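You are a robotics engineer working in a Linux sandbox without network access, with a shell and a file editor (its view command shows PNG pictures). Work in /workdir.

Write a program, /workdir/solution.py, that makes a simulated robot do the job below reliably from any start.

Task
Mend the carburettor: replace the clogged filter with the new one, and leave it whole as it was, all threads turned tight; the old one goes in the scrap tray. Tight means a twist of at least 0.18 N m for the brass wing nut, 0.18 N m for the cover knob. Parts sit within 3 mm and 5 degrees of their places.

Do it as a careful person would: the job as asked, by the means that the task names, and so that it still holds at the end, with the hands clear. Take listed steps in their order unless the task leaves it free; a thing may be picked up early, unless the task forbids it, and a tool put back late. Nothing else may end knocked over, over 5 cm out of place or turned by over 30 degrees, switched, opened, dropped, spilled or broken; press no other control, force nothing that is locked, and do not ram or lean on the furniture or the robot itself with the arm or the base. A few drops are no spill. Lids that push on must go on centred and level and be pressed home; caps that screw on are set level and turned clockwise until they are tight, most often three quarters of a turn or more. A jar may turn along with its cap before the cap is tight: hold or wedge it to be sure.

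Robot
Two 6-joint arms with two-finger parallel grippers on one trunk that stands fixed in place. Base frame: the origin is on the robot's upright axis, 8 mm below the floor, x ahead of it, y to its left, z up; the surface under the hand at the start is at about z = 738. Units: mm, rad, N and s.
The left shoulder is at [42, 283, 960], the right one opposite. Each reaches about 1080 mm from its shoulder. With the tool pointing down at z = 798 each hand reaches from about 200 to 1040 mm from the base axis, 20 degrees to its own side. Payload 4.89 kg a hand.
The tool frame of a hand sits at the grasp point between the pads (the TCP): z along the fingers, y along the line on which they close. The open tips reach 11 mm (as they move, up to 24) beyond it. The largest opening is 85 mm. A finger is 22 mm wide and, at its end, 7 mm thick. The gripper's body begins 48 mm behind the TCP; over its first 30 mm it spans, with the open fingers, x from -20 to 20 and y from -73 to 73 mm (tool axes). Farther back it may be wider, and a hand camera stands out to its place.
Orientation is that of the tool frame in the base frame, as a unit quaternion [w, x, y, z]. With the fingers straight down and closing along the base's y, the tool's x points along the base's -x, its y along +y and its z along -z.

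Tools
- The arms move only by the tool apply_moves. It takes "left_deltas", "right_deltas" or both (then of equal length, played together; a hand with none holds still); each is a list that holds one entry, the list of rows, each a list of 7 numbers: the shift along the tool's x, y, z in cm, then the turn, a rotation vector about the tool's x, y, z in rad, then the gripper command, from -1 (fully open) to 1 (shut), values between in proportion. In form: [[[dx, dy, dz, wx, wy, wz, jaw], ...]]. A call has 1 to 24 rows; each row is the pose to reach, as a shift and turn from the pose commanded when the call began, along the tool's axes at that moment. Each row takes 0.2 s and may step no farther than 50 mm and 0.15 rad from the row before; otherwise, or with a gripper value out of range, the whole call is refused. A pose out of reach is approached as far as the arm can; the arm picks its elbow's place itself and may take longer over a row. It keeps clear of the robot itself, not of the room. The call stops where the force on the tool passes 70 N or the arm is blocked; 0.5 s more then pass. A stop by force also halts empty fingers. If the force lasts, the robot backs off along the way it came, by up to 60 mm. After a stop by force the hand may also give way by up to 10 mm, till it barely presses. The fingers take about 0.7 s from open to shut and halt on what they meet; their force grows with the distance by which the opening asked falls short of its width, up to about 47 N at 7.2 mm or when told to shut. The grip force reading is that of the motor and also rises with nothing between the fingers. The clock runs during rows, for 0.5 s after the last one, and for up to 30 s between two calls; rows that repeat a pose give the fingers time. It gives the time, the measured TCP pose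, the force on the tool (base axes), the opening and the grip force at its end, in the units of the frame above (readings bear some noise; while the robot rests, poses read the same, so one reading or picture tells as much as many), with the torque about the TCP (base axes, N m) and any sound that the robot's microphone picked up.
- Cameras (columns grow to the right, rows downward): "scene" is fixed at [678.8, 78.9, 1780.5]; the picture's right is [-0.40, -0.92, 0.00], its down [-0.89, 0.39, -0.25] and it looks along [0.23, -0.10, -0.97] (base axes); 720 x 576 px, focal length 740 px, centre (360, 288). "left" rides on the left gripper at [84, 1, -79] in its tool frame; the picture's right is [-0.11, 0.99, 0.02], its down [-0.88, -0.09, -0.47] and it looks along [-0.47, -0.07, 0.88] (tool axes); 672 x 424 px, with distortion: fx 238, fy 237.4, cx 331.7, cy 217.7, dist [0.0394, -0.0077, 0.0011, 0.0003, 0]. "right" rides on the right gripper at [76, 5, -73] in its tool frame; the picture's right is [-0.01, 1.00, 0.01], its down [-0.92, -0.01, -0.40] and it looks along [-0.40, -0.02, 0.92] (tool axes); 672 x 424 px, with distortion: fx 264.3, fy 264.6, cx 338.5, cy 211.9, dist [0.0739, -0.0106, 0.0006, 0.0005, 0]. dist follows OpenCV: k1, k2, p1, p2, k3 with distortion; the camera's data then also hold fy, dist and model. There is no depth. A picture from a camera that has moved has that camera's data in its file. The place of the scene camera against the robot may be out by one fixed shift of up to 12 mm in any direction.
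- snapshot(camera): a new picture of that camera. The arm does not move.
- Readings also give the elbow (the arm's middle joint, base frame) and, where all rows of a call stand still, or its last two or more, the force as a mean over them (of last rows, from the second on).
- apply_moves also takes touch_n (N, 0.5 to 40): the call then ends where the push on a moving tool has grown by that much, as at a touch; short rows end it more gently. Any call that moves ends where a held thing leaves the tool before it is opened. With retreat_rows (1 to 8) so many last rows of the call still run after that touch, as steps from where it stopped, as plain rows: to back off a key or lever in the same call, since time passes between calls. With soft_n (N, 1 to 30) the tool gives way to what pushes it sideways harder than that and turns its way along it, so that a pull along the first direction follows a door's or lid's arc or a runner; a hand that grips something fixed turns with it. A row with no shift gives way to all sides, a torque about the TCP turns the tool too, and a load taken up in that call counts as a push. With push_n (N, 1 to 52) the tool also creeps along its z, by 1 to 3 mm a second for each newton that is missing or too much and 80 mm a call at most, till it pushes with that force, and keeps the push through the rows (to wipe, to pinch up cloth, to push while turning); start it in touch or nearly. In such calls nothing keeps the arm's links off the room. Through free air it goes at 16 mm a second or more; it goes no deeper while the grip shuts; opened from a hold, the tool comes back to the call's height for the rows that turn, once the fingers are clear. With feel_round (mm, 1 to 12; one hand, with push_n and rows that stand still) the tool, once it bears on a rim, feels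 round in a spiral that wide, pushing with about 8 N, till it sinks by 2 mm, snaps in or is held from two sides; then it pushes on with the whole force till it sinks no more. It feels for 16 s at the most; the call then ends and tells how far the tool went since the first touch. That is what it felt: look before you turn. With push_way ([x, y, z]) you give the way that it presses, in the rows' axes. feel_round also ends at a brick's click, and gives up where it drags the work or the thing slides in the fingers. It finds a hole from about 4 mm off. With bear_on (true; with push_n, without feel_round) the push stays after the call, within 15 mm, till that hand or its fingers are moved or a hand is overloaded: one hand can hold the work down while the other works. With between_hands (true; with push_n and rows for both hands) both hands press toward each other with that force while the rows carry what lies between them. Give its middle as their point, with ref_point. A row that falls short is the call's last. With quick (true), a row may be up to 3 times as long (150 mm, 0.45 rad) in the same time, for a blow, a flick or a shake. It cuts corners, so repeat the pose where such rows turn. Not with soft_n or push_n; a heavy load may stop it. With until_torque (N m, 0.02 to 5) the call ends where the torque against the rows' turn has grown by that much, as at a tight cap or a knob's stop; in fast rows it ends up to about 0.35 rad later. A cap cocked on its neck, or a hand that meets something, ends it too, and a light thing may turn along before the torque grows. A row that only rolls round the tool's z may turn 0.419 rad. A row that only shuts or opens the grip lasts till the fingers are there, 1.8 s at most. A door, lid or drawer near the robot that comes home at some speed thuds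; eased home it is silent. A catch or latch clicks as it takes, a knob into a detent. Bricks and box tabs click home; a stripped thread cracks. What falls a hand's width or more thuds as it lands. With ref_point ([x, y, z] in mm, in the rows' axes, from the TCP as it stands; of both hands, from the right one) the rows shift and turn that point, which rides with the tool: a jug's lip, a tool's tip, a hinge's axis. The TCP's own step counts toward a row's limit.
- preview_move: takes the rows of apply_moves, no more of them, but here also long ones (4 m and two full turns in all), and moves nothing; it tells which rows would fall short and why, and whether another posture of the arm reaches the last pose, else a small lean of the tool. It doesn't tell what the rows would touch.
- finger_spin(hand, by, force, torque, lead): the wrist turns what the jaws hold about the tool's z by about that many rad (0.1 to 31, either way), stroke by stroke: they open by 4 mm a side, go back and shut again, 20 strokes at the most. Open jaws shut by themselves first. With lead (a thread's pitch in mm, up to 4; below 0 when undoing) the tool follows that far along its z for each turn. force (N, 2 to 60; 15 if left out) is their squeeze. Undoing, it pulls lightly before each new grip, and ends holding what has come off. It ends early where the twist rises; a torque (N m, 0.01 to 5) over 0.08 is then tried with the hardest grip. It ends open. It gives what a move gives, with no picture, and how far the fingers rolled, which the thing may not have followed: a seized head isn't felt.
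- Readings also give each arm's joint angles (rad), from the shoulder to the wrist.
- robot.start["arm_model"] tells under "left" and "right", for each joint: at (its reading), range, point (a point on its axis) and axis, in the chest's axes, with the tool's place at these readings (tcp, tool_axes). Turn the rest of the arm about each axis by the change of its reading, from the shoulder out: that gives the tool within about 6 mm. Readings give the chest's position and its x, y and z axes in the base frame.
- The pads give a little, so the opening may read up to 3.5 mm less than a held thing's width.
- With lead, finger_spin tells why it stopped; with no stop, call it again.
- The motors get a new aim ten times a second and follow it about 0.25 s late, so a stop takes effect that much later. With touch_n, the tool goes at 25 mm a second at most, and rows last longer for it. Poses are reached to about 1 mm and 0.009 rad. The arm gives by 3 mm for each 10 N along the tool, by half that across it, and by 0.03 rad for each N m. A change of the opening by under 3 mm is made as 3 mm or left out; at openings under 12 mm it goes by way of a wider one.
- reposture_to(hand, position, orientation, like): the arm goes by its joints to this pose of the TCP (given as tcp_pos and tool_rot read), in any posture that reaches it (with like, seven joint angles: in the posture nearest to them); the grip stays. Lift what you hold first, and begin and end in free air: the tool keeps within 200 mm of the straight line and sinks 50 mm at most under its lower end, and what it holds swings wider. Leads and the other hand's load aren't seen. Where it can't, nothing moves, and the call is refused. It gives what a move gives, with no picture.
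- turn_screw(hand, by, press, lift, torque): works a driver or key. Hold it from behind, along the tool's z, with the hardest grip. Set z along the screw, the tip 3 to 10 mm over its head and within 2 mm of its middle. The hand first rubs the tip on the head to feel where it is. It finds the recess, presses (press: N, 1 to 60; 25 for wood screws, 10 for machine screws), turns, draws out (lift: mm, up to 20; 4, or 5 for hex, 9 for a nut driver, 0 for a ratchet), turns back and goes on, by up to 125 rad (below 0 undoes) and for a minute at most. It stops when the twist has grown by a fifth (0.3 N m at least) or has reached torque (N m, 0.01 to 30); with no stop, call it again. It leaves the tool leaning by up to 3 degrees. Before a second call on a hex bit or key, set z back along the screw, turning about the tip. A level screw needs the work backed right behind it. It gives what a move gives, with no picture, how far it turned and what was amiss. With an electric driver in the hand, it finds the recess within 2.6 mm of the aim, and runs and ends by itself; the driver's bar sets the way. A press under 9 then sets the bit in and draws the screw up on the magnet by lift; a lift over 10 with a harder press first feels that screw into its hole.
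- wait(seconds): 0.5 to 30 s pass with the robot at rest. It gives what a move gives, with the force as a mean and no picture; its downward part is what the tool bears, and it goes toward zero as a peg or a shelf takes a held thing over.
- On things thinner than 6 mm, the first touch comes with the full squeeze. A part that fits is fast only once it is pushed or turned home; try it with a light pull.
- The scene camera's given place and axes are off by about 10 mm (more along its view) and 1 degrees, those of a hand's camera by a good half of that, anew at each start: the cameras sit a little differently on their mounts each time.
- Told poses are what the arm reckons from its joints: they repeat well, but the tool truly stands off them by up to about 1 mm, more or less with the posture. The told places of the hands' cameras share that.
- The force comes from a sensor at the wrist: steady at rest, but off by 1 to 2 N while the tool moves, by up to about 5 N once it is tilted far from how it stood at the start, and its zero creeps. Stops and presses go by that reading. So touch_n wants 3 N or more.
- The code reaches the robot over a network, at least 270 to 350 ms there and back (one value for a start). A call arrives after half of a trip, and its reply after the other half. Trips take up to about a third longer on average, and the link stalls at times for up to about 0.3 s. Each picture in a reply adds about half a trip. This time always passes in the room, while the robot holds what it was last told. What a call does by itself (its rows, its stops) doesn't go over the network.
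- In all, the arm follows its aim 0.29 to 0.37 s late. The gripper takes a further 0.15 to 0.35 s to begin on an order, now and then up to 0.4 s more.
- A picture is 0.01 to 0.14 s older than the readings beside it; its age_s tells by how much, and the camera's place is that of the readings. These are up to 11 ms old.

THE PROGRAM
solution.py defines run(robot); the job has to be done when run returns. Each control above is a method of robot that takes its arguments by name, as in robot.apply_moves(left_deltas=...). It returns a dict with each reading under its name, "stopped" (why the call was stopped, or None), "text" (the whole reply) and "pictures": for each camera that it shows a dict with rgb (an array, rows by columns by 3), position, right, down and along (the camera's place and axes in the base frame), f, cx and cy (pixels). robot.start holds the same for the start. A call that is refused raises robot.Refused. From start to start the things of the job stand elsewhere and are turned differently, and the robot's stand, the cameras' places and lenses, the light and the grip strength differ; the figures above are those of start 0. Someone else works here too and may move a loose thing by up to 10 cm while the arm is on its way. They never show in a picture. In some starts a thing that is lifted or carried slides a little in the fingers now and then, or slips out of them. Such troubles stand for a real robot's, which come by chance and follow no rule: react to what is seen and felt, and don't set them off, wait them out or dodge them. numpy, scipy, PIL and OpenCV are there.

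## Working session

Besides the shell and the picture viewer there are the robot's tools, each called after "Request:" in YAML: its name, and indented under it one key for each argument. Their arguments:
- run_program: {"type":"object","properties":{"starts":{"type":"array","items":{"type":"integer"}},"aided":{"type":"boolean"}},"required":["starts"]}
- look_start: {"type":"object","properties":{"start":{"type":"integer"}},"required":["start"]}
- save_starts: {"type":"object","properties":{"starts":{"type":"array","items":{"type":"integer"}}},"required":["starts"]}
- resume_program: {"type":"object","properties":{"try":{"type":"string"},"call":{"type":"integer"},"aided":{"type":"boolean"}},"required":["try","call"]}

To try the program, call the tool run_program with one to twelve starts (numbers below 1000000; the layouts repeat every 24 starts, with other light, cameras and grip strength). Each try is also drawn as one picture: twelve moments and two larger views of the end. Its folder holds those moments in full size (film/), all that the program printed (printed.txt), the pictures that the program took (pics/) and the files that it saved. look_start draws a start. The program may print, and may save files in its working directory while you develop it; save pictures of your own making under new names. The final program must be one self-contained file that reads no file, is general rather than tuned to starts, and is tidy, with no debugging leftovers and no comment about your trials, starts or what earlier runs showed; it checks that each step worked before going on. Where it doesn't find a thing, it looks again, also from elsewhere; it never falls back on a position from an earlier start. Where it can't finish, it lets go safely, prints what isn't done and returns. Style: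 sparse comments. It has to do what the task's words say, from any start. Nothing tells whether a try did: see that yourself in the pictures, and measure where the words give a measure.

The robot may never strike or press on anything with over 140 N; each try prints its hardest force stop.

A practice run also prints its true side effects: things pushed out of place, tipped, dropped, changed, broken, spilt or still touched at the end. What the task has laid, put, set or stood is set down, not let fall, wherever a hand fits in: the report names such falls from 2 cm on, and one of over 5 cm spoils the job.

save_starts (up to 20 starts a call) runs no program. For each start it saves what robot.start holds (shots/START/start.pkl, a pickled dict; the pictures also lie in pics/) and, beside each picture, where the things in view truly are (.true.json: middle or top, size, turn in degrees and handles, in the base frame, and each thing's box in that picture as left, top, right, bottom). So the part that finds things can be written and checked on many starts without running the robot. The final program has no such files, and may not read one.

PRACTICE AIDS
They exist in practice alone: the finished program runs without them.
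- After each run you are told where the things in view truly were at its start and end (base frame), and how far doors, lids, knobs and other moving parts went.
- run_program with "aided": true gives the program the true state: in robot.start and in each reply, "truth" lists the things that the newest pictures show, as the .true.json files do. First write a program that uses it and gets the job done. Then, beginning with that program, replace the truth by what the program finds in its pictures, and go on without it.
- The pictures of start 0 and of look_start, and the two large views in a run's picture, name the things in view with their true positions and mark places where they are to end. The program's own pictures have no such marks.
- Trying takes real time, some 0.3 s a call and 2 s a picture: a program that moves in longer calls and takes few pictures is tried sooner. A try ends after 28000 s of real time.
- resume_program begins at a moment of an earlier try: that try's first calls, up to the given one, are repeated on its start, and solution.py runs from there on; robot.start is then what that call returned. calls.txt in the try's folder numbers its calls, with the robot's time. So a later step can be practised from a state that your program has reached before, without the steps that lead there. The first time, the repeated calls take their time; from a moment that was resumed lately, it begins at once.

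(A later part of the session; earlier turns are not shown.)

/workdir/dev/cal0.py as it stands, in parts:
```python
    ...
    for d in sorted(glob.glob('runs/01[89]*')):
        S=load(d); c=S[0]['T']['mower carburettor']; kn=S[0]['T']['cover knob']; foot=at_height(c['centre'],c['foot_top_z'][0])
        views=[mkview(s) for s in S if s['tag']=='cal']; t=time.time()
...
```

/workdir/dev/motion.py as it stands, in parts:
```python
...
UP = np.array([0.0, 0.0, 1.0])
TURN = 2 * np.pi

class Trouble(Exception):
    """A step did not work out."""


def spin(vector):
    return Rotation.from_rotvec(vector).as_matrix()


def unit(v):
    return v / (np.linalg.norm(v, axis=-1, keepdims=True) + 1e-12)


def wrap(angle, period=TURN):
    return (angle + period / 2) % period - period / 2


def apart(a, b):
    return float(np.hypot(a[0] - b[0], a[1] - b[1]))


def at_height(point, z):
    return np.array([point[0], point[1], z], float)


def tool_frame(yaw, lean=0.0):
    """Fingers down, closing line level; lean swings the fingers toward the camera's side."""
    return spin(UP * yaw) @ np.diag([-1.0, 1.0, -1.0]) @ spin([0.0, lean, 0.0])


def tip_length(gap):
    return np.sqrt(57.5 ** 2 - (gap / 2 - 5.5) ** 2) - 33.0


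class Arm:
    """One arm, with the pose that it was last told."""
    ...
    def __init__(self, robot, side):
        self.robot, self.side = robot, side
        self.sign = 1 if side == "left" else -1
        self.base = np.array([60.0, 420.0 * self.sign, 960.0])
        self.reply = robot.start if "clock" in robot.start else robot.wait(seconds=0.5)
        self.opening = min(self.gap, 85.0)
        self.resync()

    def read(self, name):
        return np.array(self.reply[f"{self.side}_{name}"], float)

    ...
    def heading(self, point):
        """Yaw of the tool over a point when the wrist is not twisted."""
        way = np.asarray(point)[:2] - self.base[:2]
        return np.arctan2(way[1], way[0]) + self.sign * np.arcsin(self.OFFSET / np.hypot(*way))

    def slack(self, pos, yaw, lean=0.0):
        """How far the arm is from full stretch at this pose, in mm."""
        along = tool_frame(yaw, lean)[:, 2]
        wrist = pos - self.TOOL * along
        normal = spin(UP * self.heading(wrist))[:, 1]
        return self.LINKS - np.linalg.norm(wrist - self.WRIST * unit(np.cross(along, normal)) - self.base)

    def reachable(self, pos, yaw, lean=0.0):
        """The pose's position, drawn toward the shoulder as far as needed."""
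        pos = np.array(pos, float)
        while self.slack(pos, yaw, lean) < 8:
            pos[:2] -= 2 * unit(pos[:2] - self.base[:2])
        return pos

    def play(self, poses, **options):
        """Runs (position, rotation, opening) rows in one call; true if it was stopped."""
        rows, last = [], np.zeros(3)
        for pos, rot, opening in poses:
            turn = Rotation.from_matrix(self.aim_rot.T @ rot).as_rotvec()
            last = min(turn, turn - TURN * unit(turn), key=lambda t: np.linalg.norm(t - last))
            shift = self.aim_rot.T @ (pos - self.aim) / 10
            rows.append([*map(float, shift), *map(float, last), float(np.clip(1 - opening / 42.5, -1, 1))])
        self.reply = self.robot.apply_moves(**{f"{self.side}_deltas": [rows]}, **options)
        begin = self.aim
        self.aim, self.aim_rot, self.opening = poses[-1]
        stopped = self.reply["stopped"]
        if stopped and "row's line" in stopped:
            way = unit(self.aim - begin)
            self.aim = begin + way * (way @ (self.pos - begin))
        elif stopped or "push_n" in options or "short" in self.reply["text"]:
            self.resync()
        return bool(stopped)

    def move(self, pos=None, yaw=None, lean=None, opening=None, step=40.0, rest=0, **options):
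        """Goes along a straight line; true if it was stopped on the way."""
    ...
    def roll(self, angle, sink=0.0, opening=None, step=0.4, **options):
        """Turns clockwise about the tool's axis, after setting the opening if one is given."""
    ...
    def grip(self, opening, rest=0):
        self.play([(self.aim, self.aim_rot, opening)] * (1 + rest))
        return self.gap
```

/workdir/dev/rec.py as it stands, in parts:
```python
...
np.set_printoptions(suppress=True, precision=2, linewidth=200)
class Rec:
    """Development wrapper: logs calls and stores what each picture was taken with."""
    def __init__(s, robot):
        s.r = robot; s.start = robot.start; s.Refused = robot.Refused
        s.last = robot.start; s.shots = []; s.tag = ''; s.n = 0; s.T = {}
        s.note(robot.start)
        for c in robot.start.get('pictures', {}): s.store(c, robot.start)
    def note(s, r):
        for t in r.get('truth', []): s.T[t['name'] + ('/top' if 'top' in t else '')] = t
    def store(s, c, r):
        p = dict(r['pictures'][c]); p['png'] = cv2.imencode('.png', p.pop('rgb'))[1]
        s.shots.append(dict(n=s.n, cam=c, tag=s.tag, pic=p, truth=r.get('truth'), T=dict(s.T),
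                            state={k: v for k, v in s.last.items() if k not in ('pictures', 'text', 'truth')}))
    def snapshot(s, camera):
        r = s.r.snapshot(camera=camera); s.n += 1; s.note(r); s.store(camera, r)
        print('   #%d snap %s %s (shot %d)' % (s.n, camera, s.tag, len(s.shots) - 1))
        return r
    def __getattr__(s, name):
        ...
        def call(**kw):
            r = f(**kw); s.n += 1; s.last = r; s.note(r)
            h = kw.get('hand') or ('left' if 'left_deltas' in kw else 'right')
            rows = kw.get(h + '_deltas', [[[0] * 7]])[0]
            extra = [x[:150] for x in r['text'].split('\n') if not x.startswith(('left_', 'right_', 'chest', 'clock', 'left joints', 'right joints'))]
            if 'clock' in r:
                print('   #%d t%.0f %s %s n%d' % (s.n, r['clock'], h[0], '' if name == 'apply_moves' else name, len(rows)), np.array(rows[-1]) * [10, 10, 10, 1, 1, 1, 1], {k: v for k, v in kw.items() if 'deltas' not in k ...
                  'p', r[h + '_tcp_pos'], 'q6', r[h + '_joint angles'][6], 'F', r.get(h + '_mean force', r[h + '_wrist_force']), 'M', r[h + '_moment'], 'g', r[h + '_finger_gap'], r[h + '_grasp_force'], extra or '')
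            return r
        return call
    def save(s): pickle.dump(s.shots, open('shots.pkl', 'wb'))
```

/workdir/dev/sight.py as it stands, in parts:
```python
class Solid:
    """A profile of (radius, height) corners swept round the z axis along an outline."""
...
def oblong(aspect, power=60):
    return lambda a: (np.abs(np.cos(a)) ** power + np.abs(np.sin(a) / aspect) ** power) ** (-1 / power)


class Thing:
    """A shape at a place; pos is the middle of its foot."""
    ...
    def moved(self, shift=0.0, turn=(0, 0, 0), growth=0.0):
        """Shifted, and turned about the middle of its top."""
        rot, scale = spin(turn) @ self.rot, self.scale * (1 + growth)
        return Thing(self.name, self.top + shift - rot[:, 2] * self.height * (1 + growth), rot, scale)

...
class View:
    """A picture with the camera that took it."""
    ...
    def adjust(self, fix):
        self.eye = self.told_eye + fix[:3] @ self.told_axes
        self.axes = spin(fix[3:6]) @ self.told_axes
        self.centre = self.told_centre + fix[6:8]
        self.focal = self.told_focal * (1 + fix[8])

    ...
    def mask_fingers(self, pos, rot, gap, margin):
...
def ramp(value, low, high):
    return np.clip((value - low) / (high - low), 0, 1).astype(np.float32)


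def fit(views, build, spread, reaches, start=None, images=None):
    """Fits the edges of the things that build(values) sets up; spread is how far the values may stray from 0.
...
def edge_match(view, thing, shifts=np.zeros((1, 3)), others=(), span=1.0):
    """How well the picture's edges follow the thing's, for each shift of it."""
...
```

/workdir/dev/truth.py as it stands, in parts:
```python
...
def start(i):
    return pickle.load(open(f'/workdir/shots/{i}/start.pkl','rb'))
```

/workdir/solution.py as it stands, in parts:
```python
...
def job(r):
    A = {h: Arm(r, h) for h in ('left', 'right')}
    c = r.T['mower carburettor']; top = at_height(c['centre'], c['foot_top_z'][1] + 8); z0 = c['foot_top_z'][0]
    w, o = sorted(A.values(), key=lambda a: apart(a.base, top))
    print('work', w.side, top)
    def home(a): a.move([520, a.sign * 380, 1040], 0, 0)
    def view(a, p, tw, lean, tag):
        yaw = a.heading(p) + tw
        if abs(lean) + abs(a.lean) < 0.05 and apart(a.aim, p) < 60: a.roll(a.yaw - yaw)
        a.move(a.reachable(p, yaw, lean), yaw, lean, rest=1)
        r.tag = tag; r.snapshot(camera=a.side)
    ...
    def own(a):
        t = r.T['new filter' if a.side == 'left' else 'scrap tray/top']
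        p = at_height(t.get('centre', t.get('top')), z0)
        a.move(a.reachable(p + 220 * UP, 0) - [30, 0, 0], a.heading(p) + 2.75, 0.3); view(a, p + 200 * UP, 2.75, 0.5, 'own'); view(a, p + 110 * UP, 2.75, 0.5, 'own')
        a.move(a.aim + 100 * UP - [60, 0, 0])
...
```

View /tmp/a.png

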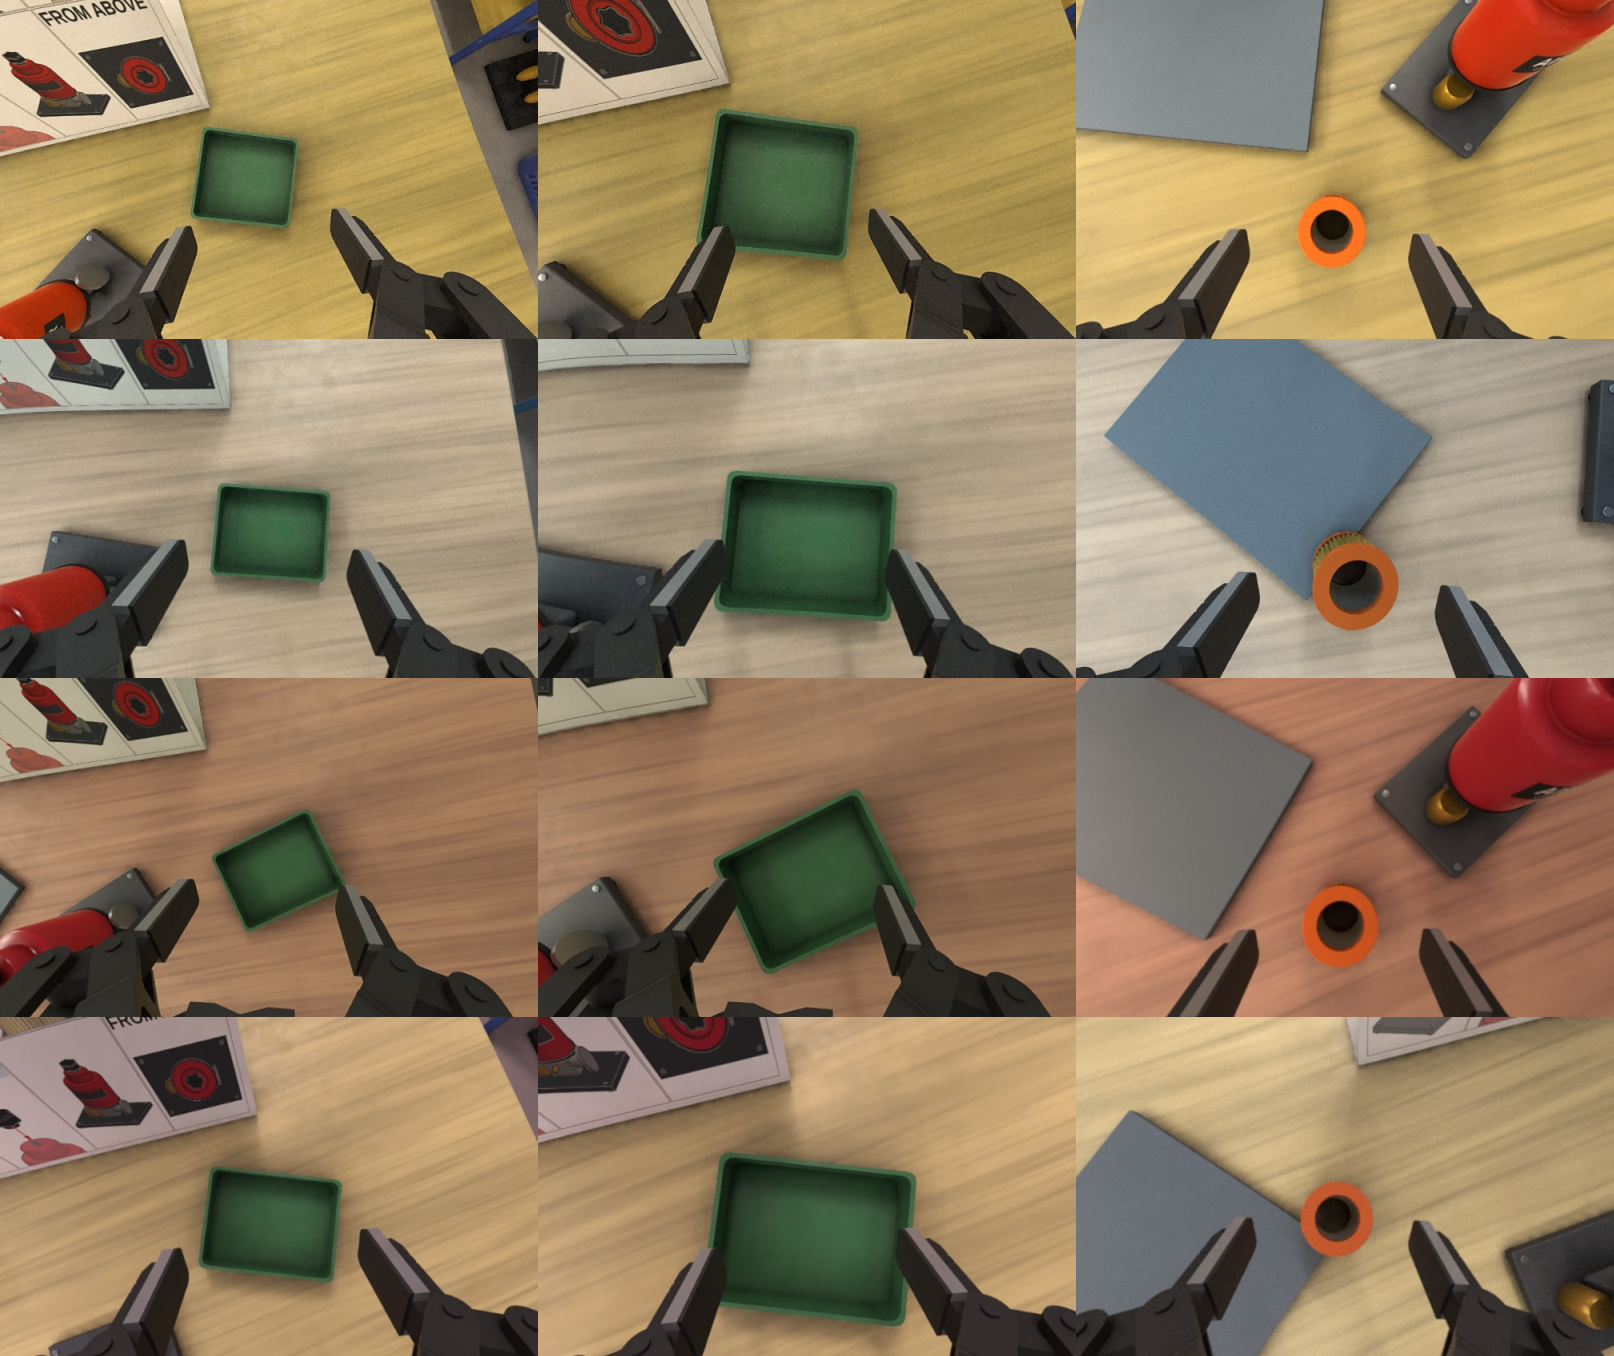

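```bash
cd /workdir && cat > dev/shapes.py <<'EOF'

def make_shapes(d):
    arc = np.linspace(0, np.pi / 2, 5)
    lobes = lambda a: 1 - d['ka'] * (1 - np.cos(6 * a))
    element = [Solid([(d['f0'], d['fz']), (d['fr'], 47), (d['fr'], d['fh'])], bore=d['fb'])]
    wings = [Solid([(d['wl'], -d['wt']), (d['wl'], d['wt'])], outline=oblong(d['ww'] / d['wl'], 2), count=32, creases=False,
                   rot=spin(UP * a) @ spin([0, -d['wa'], 0]) @ spin([np.pi / 2, 0, 0]), shift=(d['wx'] * np.cos(a), 0, d['wz'])) for a in (0, np.pi)]
    return {
    "base": [Solid([(d['bx']+d['bw'], d['b0']), (d['bx'], d['bt'])], outline=oblong(d['by'] / d['bx']), count=160, creases=False)] + [Solid([(d['sr'], d['bt']), (d['sr'], d['st'])], count=16, shift=(i * d['sx'], j * d['sy'], 0), creases=False) for i in (-1, 1) for j in (-1, 1)],
    "dish": [Solid([(30, 13), (d['dr'], 44), (d['dr'], 56)], creases=False)],
    "cover": [Solid([(d['c0'], d['cz0']), *zip(d['cr'] - d['cq'] * (1 - np.cos(arc)), d['cz'] + d['cp'] * np.sin(arc)),
                     (d['nr'], d['cz'] + d['cp'] + 0.5), (d['nr'], d['ch'])], bore=d['cb'], creases=False)],
    "knob": [Solid([(9, 0), (9, d['kz']), (d['kr'], d['kz']), (d['kr'], d['kc']), (d['kr'] - 1, 18.6)], count=96, creases=False, outline=lobes)],
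    "old filter": element, "new filter": element,
    "plate": [Solid([(d['p0'], d['pz']), (d['pr'], d['ph'])], bore=d['pb'])],
    "nut": [Solid([(d['h0'], d['hz']), (d['hr'], d['hh'])], bore=d['hb'], count=40), *wings],
    }
D = dict(bx=77.05, by=61.56, bt=13.1, b0=2.7, bw=-0.45, c0=39.3, cz0=0.6, cr=39.3, cq=5.75, cz=55.5, cp=11.2, nr=23.7, ch=83.1, cb=3.3, kz=8.5, kr=17.24, kc=17.9, ka=0.082, seat=51.85, sr=4.0, st=14.8, sx=68.2, sy=52.7,
    dr=42, f0=30, fz=0, fr=30, fh=51.75, fb=18.5, p0=30, pz=0, pr=30, ph=8, pb=4.3, h0=8, hz=0, hr=7.6, hh=11, hb=4.3, wl=8, ww=4.8, wt=1.6, wa=0.6, wx=12, wz=11)
SHAPES = make_shapes(D)
EOF
python - <<'EOF'
s=open('/workdir/dev/motion.py').read()
s=s.replace('''class Trouble(Exception):
    """A step did not work out."""
''','''class Trouble(Exception):
    """A step did not work out; it may be tried again."""
''')
s=s.replace('''        self.opening = min(self.gap, 85.0)
''','''        self.opening = min(self.gap, 85.0)
        self.held = None
''')
s=s.replace("self.slack(pos, yaw, lean) < 8","self.slack(pos, yaw, lean) < 2").replace("pos[:2] -= 2 * unit","pos[:2] -= unit")
s=s.replace('''        return bool(stopped)
''','''        if self.held and self.gap < self.opening + 1.2 or stopped and "left the" in stopped:
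            name, self.held = self.held.name, None
            raise Trouble(f"the {name} slipped out of the fingers")
        return bool(stopped)
''')
open('/workdir/dev/motion.py','w').write(s)
s=open('/workdir/dev/rec.py').read()
s=s.replace("print(","log(").replace("class Rec:","LOG = open('log.txt', 'w')\ndef log(*a): print(*a, file=LOG, flush=True)\nclass Rec:")
s=s.replace("""        for t in r.get('truth', []): s.T[t['name'] + ('/top' if 'top' in t else '')] = t
""","""        for t in r.get('truth', []):
            k = t['name'] + ('/top' if 'top' in t else ''); o = s.shown.get(k); s.T[k] = t
            if 'centre' in t and (o is None or np.abs(np.subtract(o['centre'], t['centre'])).max() > 0.5 or abs(o['tilt'] - t['tilt']) > 0.5 or abs(o['yaw'] - t['yaw']) > 1.5):
                s.shown[k] = t; s.news.append('      T %s %s yaw %d tilt %d %s' % (k, [int(v) for v in t['centre']], t['yaw'], t['tilt'], [int(v) for v in t['foot_top_z']]))
    def flush(s):
        for n in s.news: log(n)
        s.news = []
""").replace("s.T = {}\n","s.T = {}; s.shown = {}; s.news = []\n")
s=s.replace("len(s.shots) - 1))\n","len(s.shots) - 1)); s.flush()\n").replace("extra or '')\n","extra or ''); s.flush()\n")
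open('/workdir/dev/rec.py','w').write(s)
EOF
cat > dev/job.py <<'EOF'


# Heights over the table and widths, at the carburettor's nominal size.
STUD = 146.0
SEAT = {"old filter": 51.85, "new filter": 51.85, "plate": 103.6, "nut": 111.8, "cover": 51.85, "knob": 135.0}
THREAD = {"nut": 7.0, "knob": 5.5}
WIDTH = {"old filter": 60.0, "new filter": 60.0, "plate": 60.0, "nut": 16.4, "cover": 47.6, "knob": 33.2}
FINGERTIPS = {"old filter": 28.0, "new filter": 28.0, "plate": 1.5, "nut": 3.0, "cover": 67.7, "knob": 3.5}
LEANING = ("old filter", "new filter", "cover")
CAMERA_SPREAD = [4, 4, 4, 0.008, 0.008, 0.008, 1, 1, 0.005]
FAR_TWIST = 2.7
TRUE = {"old filter": "clogged filter", "new filter": "new filter", "plate": "filter end plate", "nut": "brass wing nut", "cover": "air filter cover", "knob": "cover knob", "base": "mower carburettor", "tray": "scrap tray"}


def redness(view):
    red, green, blue = np.moveaxis(view.rgb, -1, 0)
    return ramp(red / (np.maximum(green, blue) + 8), 1.7, 2.3)


class Job:
    def __init__(self, robot):
        self.robot = robot
        self.left, self.right = Arm(robot, "left"), Arm(robot, "right")
        self.things = {}
        self.mounted = ["old filter", "plate", "nut", "cover", "knob"]
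        self.busy = None
        self.scale, self.bias = 1.0, np.zeros(3)
        for arm in (self.left, self.right):
            view = View(robot.start["pictures"][arm.side])
            arm.fix = np.zeros(9)
            arm.bracket = view.told_axes @ (arm.pos - view.told_eye), view.told_axes @ arm.rot

    def true(self, name):
        t = self.robot.T[TRUE[name]]
        if t["tilt"] > 25:
            raise SystemExit("%s tipped %s" % (name, t))
        return Thing(name if name != "tray" else "base", at_height(t["centre"], t["foot_top_z"][0] + 30 * np.sin(np.radians(t["tilt"]))) + self.bias, spin(UP * np.radians(t["yaw"])), self.scale)

    def level(self, height):
        return self.base.pos + UP * height * self.scale

    def look(self, arm, tag="", margin=1.5):
        self.robot.tag = tag
        view = View(self.robot.snapshot(camera=arm.side)["pictures"][arm.side], arm.fix)
        view.tool = view.told_eye + arm.bracket[0] @ view.told_axes, view.told_axes.T @ arm.bracket[1]
        view.mask_fingers(*view.tool, arm.gap, margin)
        self.robot.shots[-1].update(fix=arm.fix, tool=view.tool, held=arm.held and vars(self.carried(arm)) | {"solids": None}, mounted=list(self.mounted),
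                                    base=getattr(self, "base", None) and vars(self.base) | {"solids": None})
        return view

    def carried(self, arm, tool=None):
        pos, rot = tool or (arm.pos, arm.rot)
        return Thing(arm.held.name, pos + rot @ arm.held.pos, rot @ arm.held.rot, self.scale)

    def hold(self, arm, thing, tool=None):
        pos, rot = tool or (arm.pos, arm.rot)
        arm.held = Thing(thing.name, rot.T @ (thing.pos - pos), rot.T @ thing.rot, self.scale)

    def withdraw(self, arm):
        if arm is self.busy:
            self.rise(arm)
            self.busy = None
        home = np.array([500.0, arm.sign * 400, 1040])
        arm.move(home, arm.heading(home) + arm.twist, 0)

    def use(self, arm):
        if self.busy is not arm:
            self.withdraw(self.left if arm is self.right else self.right)
            self.busy = arm

    def clear_height(self, arm):
        """Height of the TCP at which the hand and its load pass over everything."""
        highest = self.level(STUD + 14 * ("knob" in self.mounted))[2]
        return highest + 8 + max(23, arm.pos[2] - self.carried(arm).pos[2] if arm.held else 0)

    def rise(self, arm):
        if arm.aim[2] < self.clear_height(arm) - 3:
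            arm.move(arm.reachable(at_height(arm.aim, self.clear_height(arm)), arm.yaw, arm.lean))

    def travel(self, arm, pos, yaw, lean=0.0, opening=None):
        self.use(arm)
        if apart(pos, arm.aim) > 25 or abs(yaw - arm.yaw) > 0.5:
            self.rise(arm)
            over = at_height(pos, max(pos[2], self.clear_height(arm)))
            swing = yaw - arm.heading(pos) - arm.twist
            if abs(swing) > 0.7 and not (arm.held and lean):
                if abs(arm.lean) > 0.05:
                    arm.move(arm.reachable(arm.aim, 0), lean=0)
                arm.roll(-swing)
            arm.move(arm.reachable(over, yaw, lean), yaw, lean, opening)
        pos = arm.reachable(pos, yaw, lean)
        if np.linalg.norm(pos - arm.aim) > 0.3 or abs(yaw - arm.yaw) + abs(lean - arm.lean) > 0.01 or opening not in (None, arm.opening):
            arm.move(pos, yaw, lean, opening)

    def steer(self, arm, point, goal):
        """Brings a point of the tool's frame over the goal, sinking by up to 4.5 mm."""
        for _ in range(3):
            miss = at_height(goal - arm.pos - arm.rot @ point, 0)
            if np.linalg.norm(miss) < 0.3:
                break
            arm.move(arm.aim + miss - 1.5 * UP)
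        log("steered", goal - arm.pos - arm.rot @ point)

    def calibrate(self, arm):
        top = self.level(STUD + 8)
        back = at_height(unit(arm.base[:2] - top[:2]), 0)
        first = arm is self.worker
        poses = [(90, 75, 0, 0), (0, 55, -2.7, 0), (0, 50, -1.4, 0), (0, 50, 0, 0), (0, 50, 1.4, 0), (0, 50, 2.7, 0), (0, 50, 2.7, 0.5)]
        views = []
        for inward, height, twist, lean in poses:
            pos = top + inward * back + height * UP
            self.travel(arm, pos, arm.heading(pos) + twist, lean, 85)
            views.append(self.look(arm, "cal" if first else "cal2", 6))
        guess = self.base

        def build(values):
            for view in views:
                view.adjust(values[:9])
            scale = guess.scale + values[12]
            foot = top + values[9:12] - UP * (STUD + 8) * scale
            return [Thing("cover", foot + UP * SEAT["cover"] * scale, scale=scale),
                    Thing("base", foot, spin(UP * values[13]), scale),
                    Thing("knob", foot + UP * (SEAT["knob"] * scale + values[15]), spin(UP * values[14]), scale)]

        spread = CAMERA_SPREAD + ([30, 30, 15, 0.05] if first else [30, 30, 0.5, 0.0005]) + [9, 9, 1.5]
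        values = fit(views, lambda v: build(v)[:1], spread, [40, 25, 12, 6], images=[redness(v) for v in views])[0]
        for n, period in ((1, np.pi), (2, np.pi / 3)):
            def match(angle):
                values[12 + n] = angle
                things = build(values)
                return sum(edge_match(view, things[n], others=things[:1] * (n == 1), span=2.5)[0] for view in views)
            values[12 + n] = max(np.arange(0, period, 0.07), key=match)
            values, shares, _ = fit(views, lambda v: build(v)[:n + 1], spread, [6, 3, 2, 1.5], values)
        log("calibrated", arm.side, values, shares.T)
        arm.fix = values[:9]
        self.things["cover"], self.base, self.things["knob"] = build(values)
        self.scale = self.base.scale

    def track(self, arm, view):
        """Follows the carburettor by its base plate."""
        if apart(self.true("base").pos, self.base.pos) > 4 or abs(wrap(self.true("base").yaw - self.base.yaw, np.pi)) > 0.06:
            log("BASE MOVED")
            self.base = Thing("base", at_height(self.true("base").pos, self.base.pos[2]), self.true("base").rot, self.scale)
        view.blockers = [Thing("dish", self.base.pos, scale=self.scale), *(self.seated(name) for name in self.mounted)]
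        view.blockers += [self.carried(arm)] if arm.held else []
        build = lambda v: [self.base.moved([v[0], v[1], 0], UP * v[2])]
        values, share, count = fit([view], build, [3, 3, 0.06], [5, 3, 1.5])
        view.blockers = []
        log("track", values, share, count)
        if share[0, 0] > 0.6 and count[0, 0] > 50:
            self.base = build(values)[0]

    def seated(self, name):
        return Thing(name, self.level(SEAT[name]), scale=self.scale)

    def locate(self, arm, name):
        view = self.look(arm, "locate " + name)
        true = self.true(name)
        if name in self.mounted:
            self.track(arm, view)
            if apart(true.pos, self.base.pos) < 1.6 or name in THREAD:
                true.pos[:2] = self.base.pos[:2]
            if name not in THREAD:
                true.pos[2] = self.level(SEAT[name])[2]
        elif name in self.things and apart(true.pos, self.things[name].pos) < 2:
            true.pos = self.things[name].pos
        self.things[name] = true
        return true

    def grasp_point(self, thing, yaw, lean):
        pad = thing.pos + thing.rot[:, 2] * (FINGERTIPS[thing.name] * self.scale + 9 * np.cos(lean) + 11 * abs(np.sin(lean)))
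        return pad - tool_frame(yaw, lean)[:, 2] * (tip_length(WIDTH[thing.name] * self.scale) - 9)

    def lean_for(self, arm, name, *feet):
        """The least lean with which the arm holds the part at all these places, if there is one."""
        for lean in (0.35, 0.45, 0.55, 0.65, 0.75) if name in LEANING else (0.0,):
            poses = [(Thing(name, foot, scale=self.scale), arm.heading(foot) + FAR_TWIST) for foot in feet]
            if all(arm.slack(self.grasp_point(thing, yaw, lean), yaw, lean) > (12 if lean else 0) for thing, yaw in poses):
                return lean
        return None

    def hover(self, arm, name, twist, lean=0.0):
        """Goes over the part with open fingers until it is seen right below them."""
        thing = self.seated(name) if name in self.mounted else self.things[name]
        opening = min(85, WIDTH[name] * self.scale + (28 if name == "nut" else 18))
        for _ in range(4):
            yaw = arm.heading(thing.pos) + twist
            self.travel(arm, self.grasp_point(thing, yaw, lean) + UP * (30 if name in THREAD and name in self.mounted else 45), yaw, lean, opening)
            before, thing = thing, self.locate(arm, name)
            if apart(before.pos, thing.pos) < 12:
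                if name == "nut":
                    yaw += wrap(thing.yaw - yaw, np.pi)
                return thing, yaw
        raise Trouble(f"the {name} does not stay where it was seen")

    def reach_round(self, arm, thing, yaw, lean=0.0):
        point = self.grasp_point(thing, yaw, lean)
        if abs(yaw - arm.yaw) > 0.3 and not lean:
            arm.roll(arm.yaw - yaw)
        if apart(point, arm.aim) > 3 or abs(yaw - arm.yaw) > 0.02:
            arm.move(arm.reachable(at_height(point, arm.aim[2] - 5), yaw, lean), yaw)
        if arm.move(point + 2 * UP, touch_n=6):
            raise Trouble(f"the fingers met something on the way to the {thing.name}")
        arm.move(arm.aim + point - arm.pos)

    def take(self, arm, thing):
        width = WIDTH[thing.name] * self.scale
        gap = arm.grip(0 if thing.name == "nut" else width - 5.5)
        if abs(gap - width) > 3:
            raise Trouble(f"the fingers did not close on the {thing.name}")
        self.hold(arm, thing)
        arm.held.pos[1] -= arm.held.top[1]

    def let_go(self, arm):
        thing, arm.held = self.carried(arm), None
        self.things[thing.name] = thing
        arm.grip(min(85, WIDTH[thing.name] * self.scale + (28 if thing.name == "nut" else 16)))

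    def pick(self, arm, name, goal):
        where = self.level(STUD + 10) if name in self.mounted else self.things[name].pos + 40 * UP
        lean = self.lean_for(arm, name, where, goal)
        if lean is None:
            raise SystemExit("out of reach")
        thing, yaw = self.hover(arm, name, FAR_TWIST if lean else 0, lean)
        self.reach_round(arm, thing, yaw, lean)
        self.take(arm, thing)
        self.look(arm, "taken " + name)
        if name in self.mounted:
            self.lift_off(arm)

    def lift_off(self, arm):
        name = arm.held.name
        self.mounted.remove(name)
        if arm.move(arm.aim + UP * (self.level(STUD)[2] + 8 - self.carried(arm).pos[2]), touch_n=9):
            raise SystemExit(f"the {name} catches on the stud")
        self.look(arm, "lifted " + name)

    def carry(self, arm, foot, yaw=None):
        yaw = arm.heading(foot) + (arm.twist if abs(arm.lean) > 0.2 else 0) if yaw is None else yaw
        lean = arm.lean if abs(arm.lean) > 0.2 else 0.0
        self.travel(arm, foot - tool_frame(yaw, lean) @ arm.held.pos, yaw, lean)

    def lower(self, arm, z, touch=3.5):
        """Lowers the held part until it bears on something; gives the height of its foot over z."""
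        arm.move(arm.aim + UP * (z - 5 - self.carried(arm).pos[2]), step=3.5, touch_n=touch)
        return self.carried(arm).pos[2] - z

    def set_down(self, arm, place):
        self.carry(arm, place + 18 * UP)
        self.look(arm, "over place " + arm.held.name)
        log("set down at", self.lower(arm, place[2]))
        name = arm.held.name
        self.let_go(arm)
        arm.move(arm.reachable(arm.aim + 45 * UP, arm.yaw, arm.lean))
        self.look(arm, "left " + name)

    def put_on(self, arm):
        """Lowers the held part over the stud until it rests."""
        name = arm.held.name
        rest = self.level(SEAT[name] + THREAD.get(name, 0))[2]
        self.carry(arm, self.level(STUD) + 9 * UP)
        self.track(arm, self.look(arm, "over stud " + name))
        if name in LEANING:
            self.steer(arm, arm.held.pos, self.base.pos)
            arm.move(arm.aim + UP * (rest + 22 - self.carried(arm).pos[2]), touch_n=5)
            self.look(arm, "near seat " + name)
        self.steer(arm, arm.held.top if name == "cover" else arm.held.pos, self.base.pos)
        for attempt in range(4):
            short = self.lower(arm, rest, 4)
            log("PUT", name, attempt, "short %.1f" % short)
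            if short < 2:
                break
            self.look(arm, "blocked " + name)
            arm.move(rest=3, push_n=8, feel_round=4)
        else:
            raise SystemExit(f"the {name} does not go on")
        self.let_go(arm)
        self.mounted.append(name)
        if name not in THREAD:
            arm.move(arm.reachable(arm.aim + 45 * UP, arm.yaw, arm.lean))
            self.locate(arm, name)

    def regrip(self, arm, name, twist, look):
        """Opens, turns the wrist to about this twist, and sets the fingers round the nut or knob again."""
        arm.held = None
        turn = arm.twist - twist
        if name == "nut":
            turn = np.round(turn / np.pi) * np.pi
        arm.roll(turn, opening=WIDTH[name] * self.scale + (28 if name == "nut" else 11))
        if look:
            thing = self.locate(arm, name)
            yaw = arm.yaw + (wrap(thing.yaw - arm.yaw, np.pi) if name == "nut" else 0)
            miss = self.grasp_point(thing, yaw, 0) - arm.pos
            if np.linalg.norm(miss) > 0.8 or abs(yaw - arm.yaw) > 0.06:
                arm.move(arm.aim + miss, yaw, 0)

    def squeeze(self, name):
        return 0 if name == "nut" else WIDTH[name] * self.scale - 5.5

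    def unscrew(self, name):
        arm = self.worker
        half = np.pi / 2 if name == "nut" else 2.7
        thing, yaw = self.hover(arm, name, -0.9)
        self.reach_round(arm, thing, yaw)
        arm.grip(self.squeeze(name))
        for _ in range(4):
            arm.roll(-0.13)
        self.track(arm, self.look(arm, "cracked " + name))
        for stroke in range(40):
            turn = half - arm.twist
            arm.roll(-turn, -turn / TURN, self.squeeze(name))
            self.things[name].pos[2] += turn / TURN
            if self.things[name].pos[2] > self.level(SEAT[name] + THREAD[name])[2] - 1.0:
                low, aim = arm.pos[2], arm.aim
                self.take(arm, self.things[name])
                if not arm.move(aim + 5 * UP, step=2, touch_n=3.5) and arm.pos[2] > low + 3.5:
                    log("FREE", name, stroke)
                    return self.lift_off(arm)
                arm.move(aim)
            self.regrip(arm, name, -half, stroke % 3 == 0 or arm.held)
        raise SystemExit(f"the {name} does not come off")

    def screw_on(self, name):
        arm = self.worker
        half = np.pi / 2 if name == "nut" else 2.7
        for stroke in range(40):
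            self.regrip(arm, name, half - 0.3, stroke % 3 == 0)
            zero = arm.read("moment")[2]
            turn = half + arm.twist
            near = self.things[name].pos[2] - self.level(SEAT[name])[2] < turn / TURN + 1.0
            if arm.roll(turn, turn / TURN, self.squeeze(name), 0.25 if near else 0.4, until_torque=0.1 if near else 0.2):
                if arm.twist < -1.8:
                    self.regrip(arm, name, 1.0, True)
                    arm.grip(self.squeeze(name))
                twists = []
                while len(twists) < 12 and sum(t > 0.33 for t in twists) < 2 and not (len(twists) > 6 and max(twists) < 0.1):
                    arm.roll(0.08)
                    twists.append(arm.read("moment")[2] - zero)
                log("TWISTS", name, stroke, np.array(twists))
                if max(twists) > 0.2:
                    break
            else:
                self.things[name].pos[2] -= turn / TURN
        arm.grip(WIDTH[name] * self.scale + 28)
        arm.move(arm.reachable(arm.aim + 30 * UP, 0))
        self.locate(arm, name)

    def choose_places(self):
        spots = [np.array([x, y, self.base.pos[2]]) for x in self.base.pos[0] - np.arange(120, 190, 10) for y in self.base.pos[1] + np.arange(-350, 350, 10)]
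        taken = [(self.base.pos, 175), (self.true("new filter").pos, 150), (self.true("tray").pos, 170), (self.robot.T.get("air cleaner board", {"centre": [0, 0]})["centre"], 210)]
        self.places = {}
        for name in ("plate", "nut", "old filter", "knob", "cover"):
            arms = (self.left, self.right) if name == "old filter" else (self.worker,)
            good = [s for s in spots if all(apart(s, p) > r for p, r in taken) and all(apart(s, arm.base) < (960 if name in LEANING else 880) for arm in arms)]
            self.places[name] = min(good, key=lambda s: apart(s, self.base.pos - [200, 0, 0]))
            taken.append((self.places[name], 100))
        log("places", self.places)

    def work(self):
        self.base = self.true("base").moved([6, -5, 3])
        self.scale = self.base.scale = 0.97
        arm = self.worker = min((self.left, self.right), key=lambda a: apart(a.base, self.base.pos))
        self.calibrate(arm)
        self.bias = self.base.pos - self.true("base").pos
        self.bias[2] = self.level(125)[2] - self.robot.T["air filter cover"]["foot_top_z"][1] + 10 * self.scale
        log("bias", self.bias, self.scale)
        keep = self.base, dict(self.things), self.scale
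        self.calibrate(self.left if arm is self.right else self.right)
        self.base, self.things, self.scale = keep
        self.choose_places()
        over_stud = self.level(STUD + 10)
        for name in ("knob", "cover", "nut", "plate"):
            log("=====", "off", name)
            self.unscrew(name) if name in THREAD else self.pick(arm, name, self.places[name])
            self.set_down(arm, self.places[name])
        log("===== old filter")
        tray = lambda: self.true("tray").pos + 4 * UP + at_height(unit(self.right.base - self.true("tray").pos), 0) * np.clip(apart(self.right.base, self.true("tray").pos) - 1000, 0, 15)
        if self.lean_for(self.right, "old filter", over_stud, tray() + 40 * UP) is None:
            self.pick(self.left, "old filter", self.places["old filter"])
            self.set_down(self.left, self.places["old filter"])
        self.pick(self.right, "old filter", tray() + 40 * UP)
        self.carry(self.right, tray() + 150 * UP - [90, 30, 0])
        self.look(self.right, "tray")
        self.carry(self.right, tray() + 50 * UP)
        self.look(self.right, "tray")
        self.set_down(self.right, tray())
        log("===== new filter")
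        self.things["new filter"] = self.true("new filter")
        tilted = self.robot.T["new filter"]["tilt"] > 2
        self.pick(self.left, "new filter", over_stud)
        if tilted:
            self.set_down(self.left, self.places["old filter"])
            self.pick(self.left, "new filter", over_stud)
        self.put_on(self.left)
        for name in ("plate", "nut", "cover", "knob"):
            log("=====", "on", name)
            self.pick(arm, name, over_stud)
            self.put_on(arm)
            if name in THREAD:
                self.screw_on(name)
        self.withdraw(arm)


def run(robot):
    rec = Rec(robot)
    job = Job(rec)
    try:
        job.work()
        print("done")
    except (Trouble, SystemExit) as trouble:
        print("TROUBLE", trouble)
        log("TROUBLE", trouble)
        job.look(job.busy, "trouble")
        rec.wait(seconds=2)
        job.look(job.busy, "trouble")
    finally:
        rec.snapshot(camera="scene")
        rec.save()
EOF
cat > dev/build.sh <<'EOF'
cd /workdir && cat dev/motion.py dev/sight.py dev/shapes.py dev/rec.py dev/job.py > solution.py && python -m py_compile solution.py
EOF
sh dev/build.sh
```

```text
(no output)
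```

Request:
run_program:
  starts: [3,5]
  aided: true

```text
start 3: the program ran to its end; ended at 813 s after 396 calls; force stops 0; side effects: none; picture: runs/020_start3/film.png
truly, at the start (base frame, mm): mower carburettor middle [781.0, -36.0, 808.0], turned -171.0 degrees; new filter middle [815.0, 154.0, 761.0], turned -98.0 degrees; air filter cover middle [781.0, -36.0, 828.0], turned -171.0 degrees; cover knob middle [781.0, -36.0, 880.0], turned 98.0 degrees; scrap tray top [967.0, -300.0, 739.0], turned -103.0 degrees
truly, at the end (base frame, mm): mower carburettor middle [780.0, -36.0, 808.0], turned -171.0 degrees; new filter middle [780.0, -37.0, 812.0], turned -113.0 degrees; filter end plate middle [780.0, -36.0, 842.0], turned -171.0 degrees; air filter cover middle [780.0, -37.0, 828.0], turned -174.0 degrees; brass wing nut middle [780.0, -36.0, 855.0], turned 104.0 degrees; cover knob middle [780.0, -36.0, 879.0], turned 38.0 degrees; clogged filter middle [967.0, -299.0, 765.0], turned 165.0 degrees; scrap tray top [967.0, -300.0, 739.0], turned -103.0 degrees
done

start 5: the program ran to its end; ended at 769 s after 382 calls; force stops 0; side effects: none; picture: runs/020_start5/film.png
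truly, at the start (base frame, mm): mower carburettor middle [837.0, 135.0, 802.0], turned -93.0 degrees; new filter middle [844.0, 384.0, 761.0], turned -128.0 degrees; air filter cover middle [837.0, 135.0, 823.0], turned -93.0 degrees; cover knob middle [837.0, 135.0, 878.0], turned 78.0 degrees; scrap tray top [946.0, -122.0, 729.0], turned -127.0 degrees; scrap tray middle [946.0, -122.0, 739.0], turned -127.0 degrees
truly, at the end (base frame, mm): mower carburettor middle [836.0, 135.0, 802.0], turned -93.0 degrees; air filter cover middle [836.0, 135.0, 823.0], turned -97.0 degrees; cover knob middle [836.0, 135.0, 876.0], turned 126.0 degrees; clogged filter middle [945.0, -120.0, 756.0], turned -112.0 degrees; scrap tray top [946.0, -122.0, 729.0], turned -127.0 degrees
done
```

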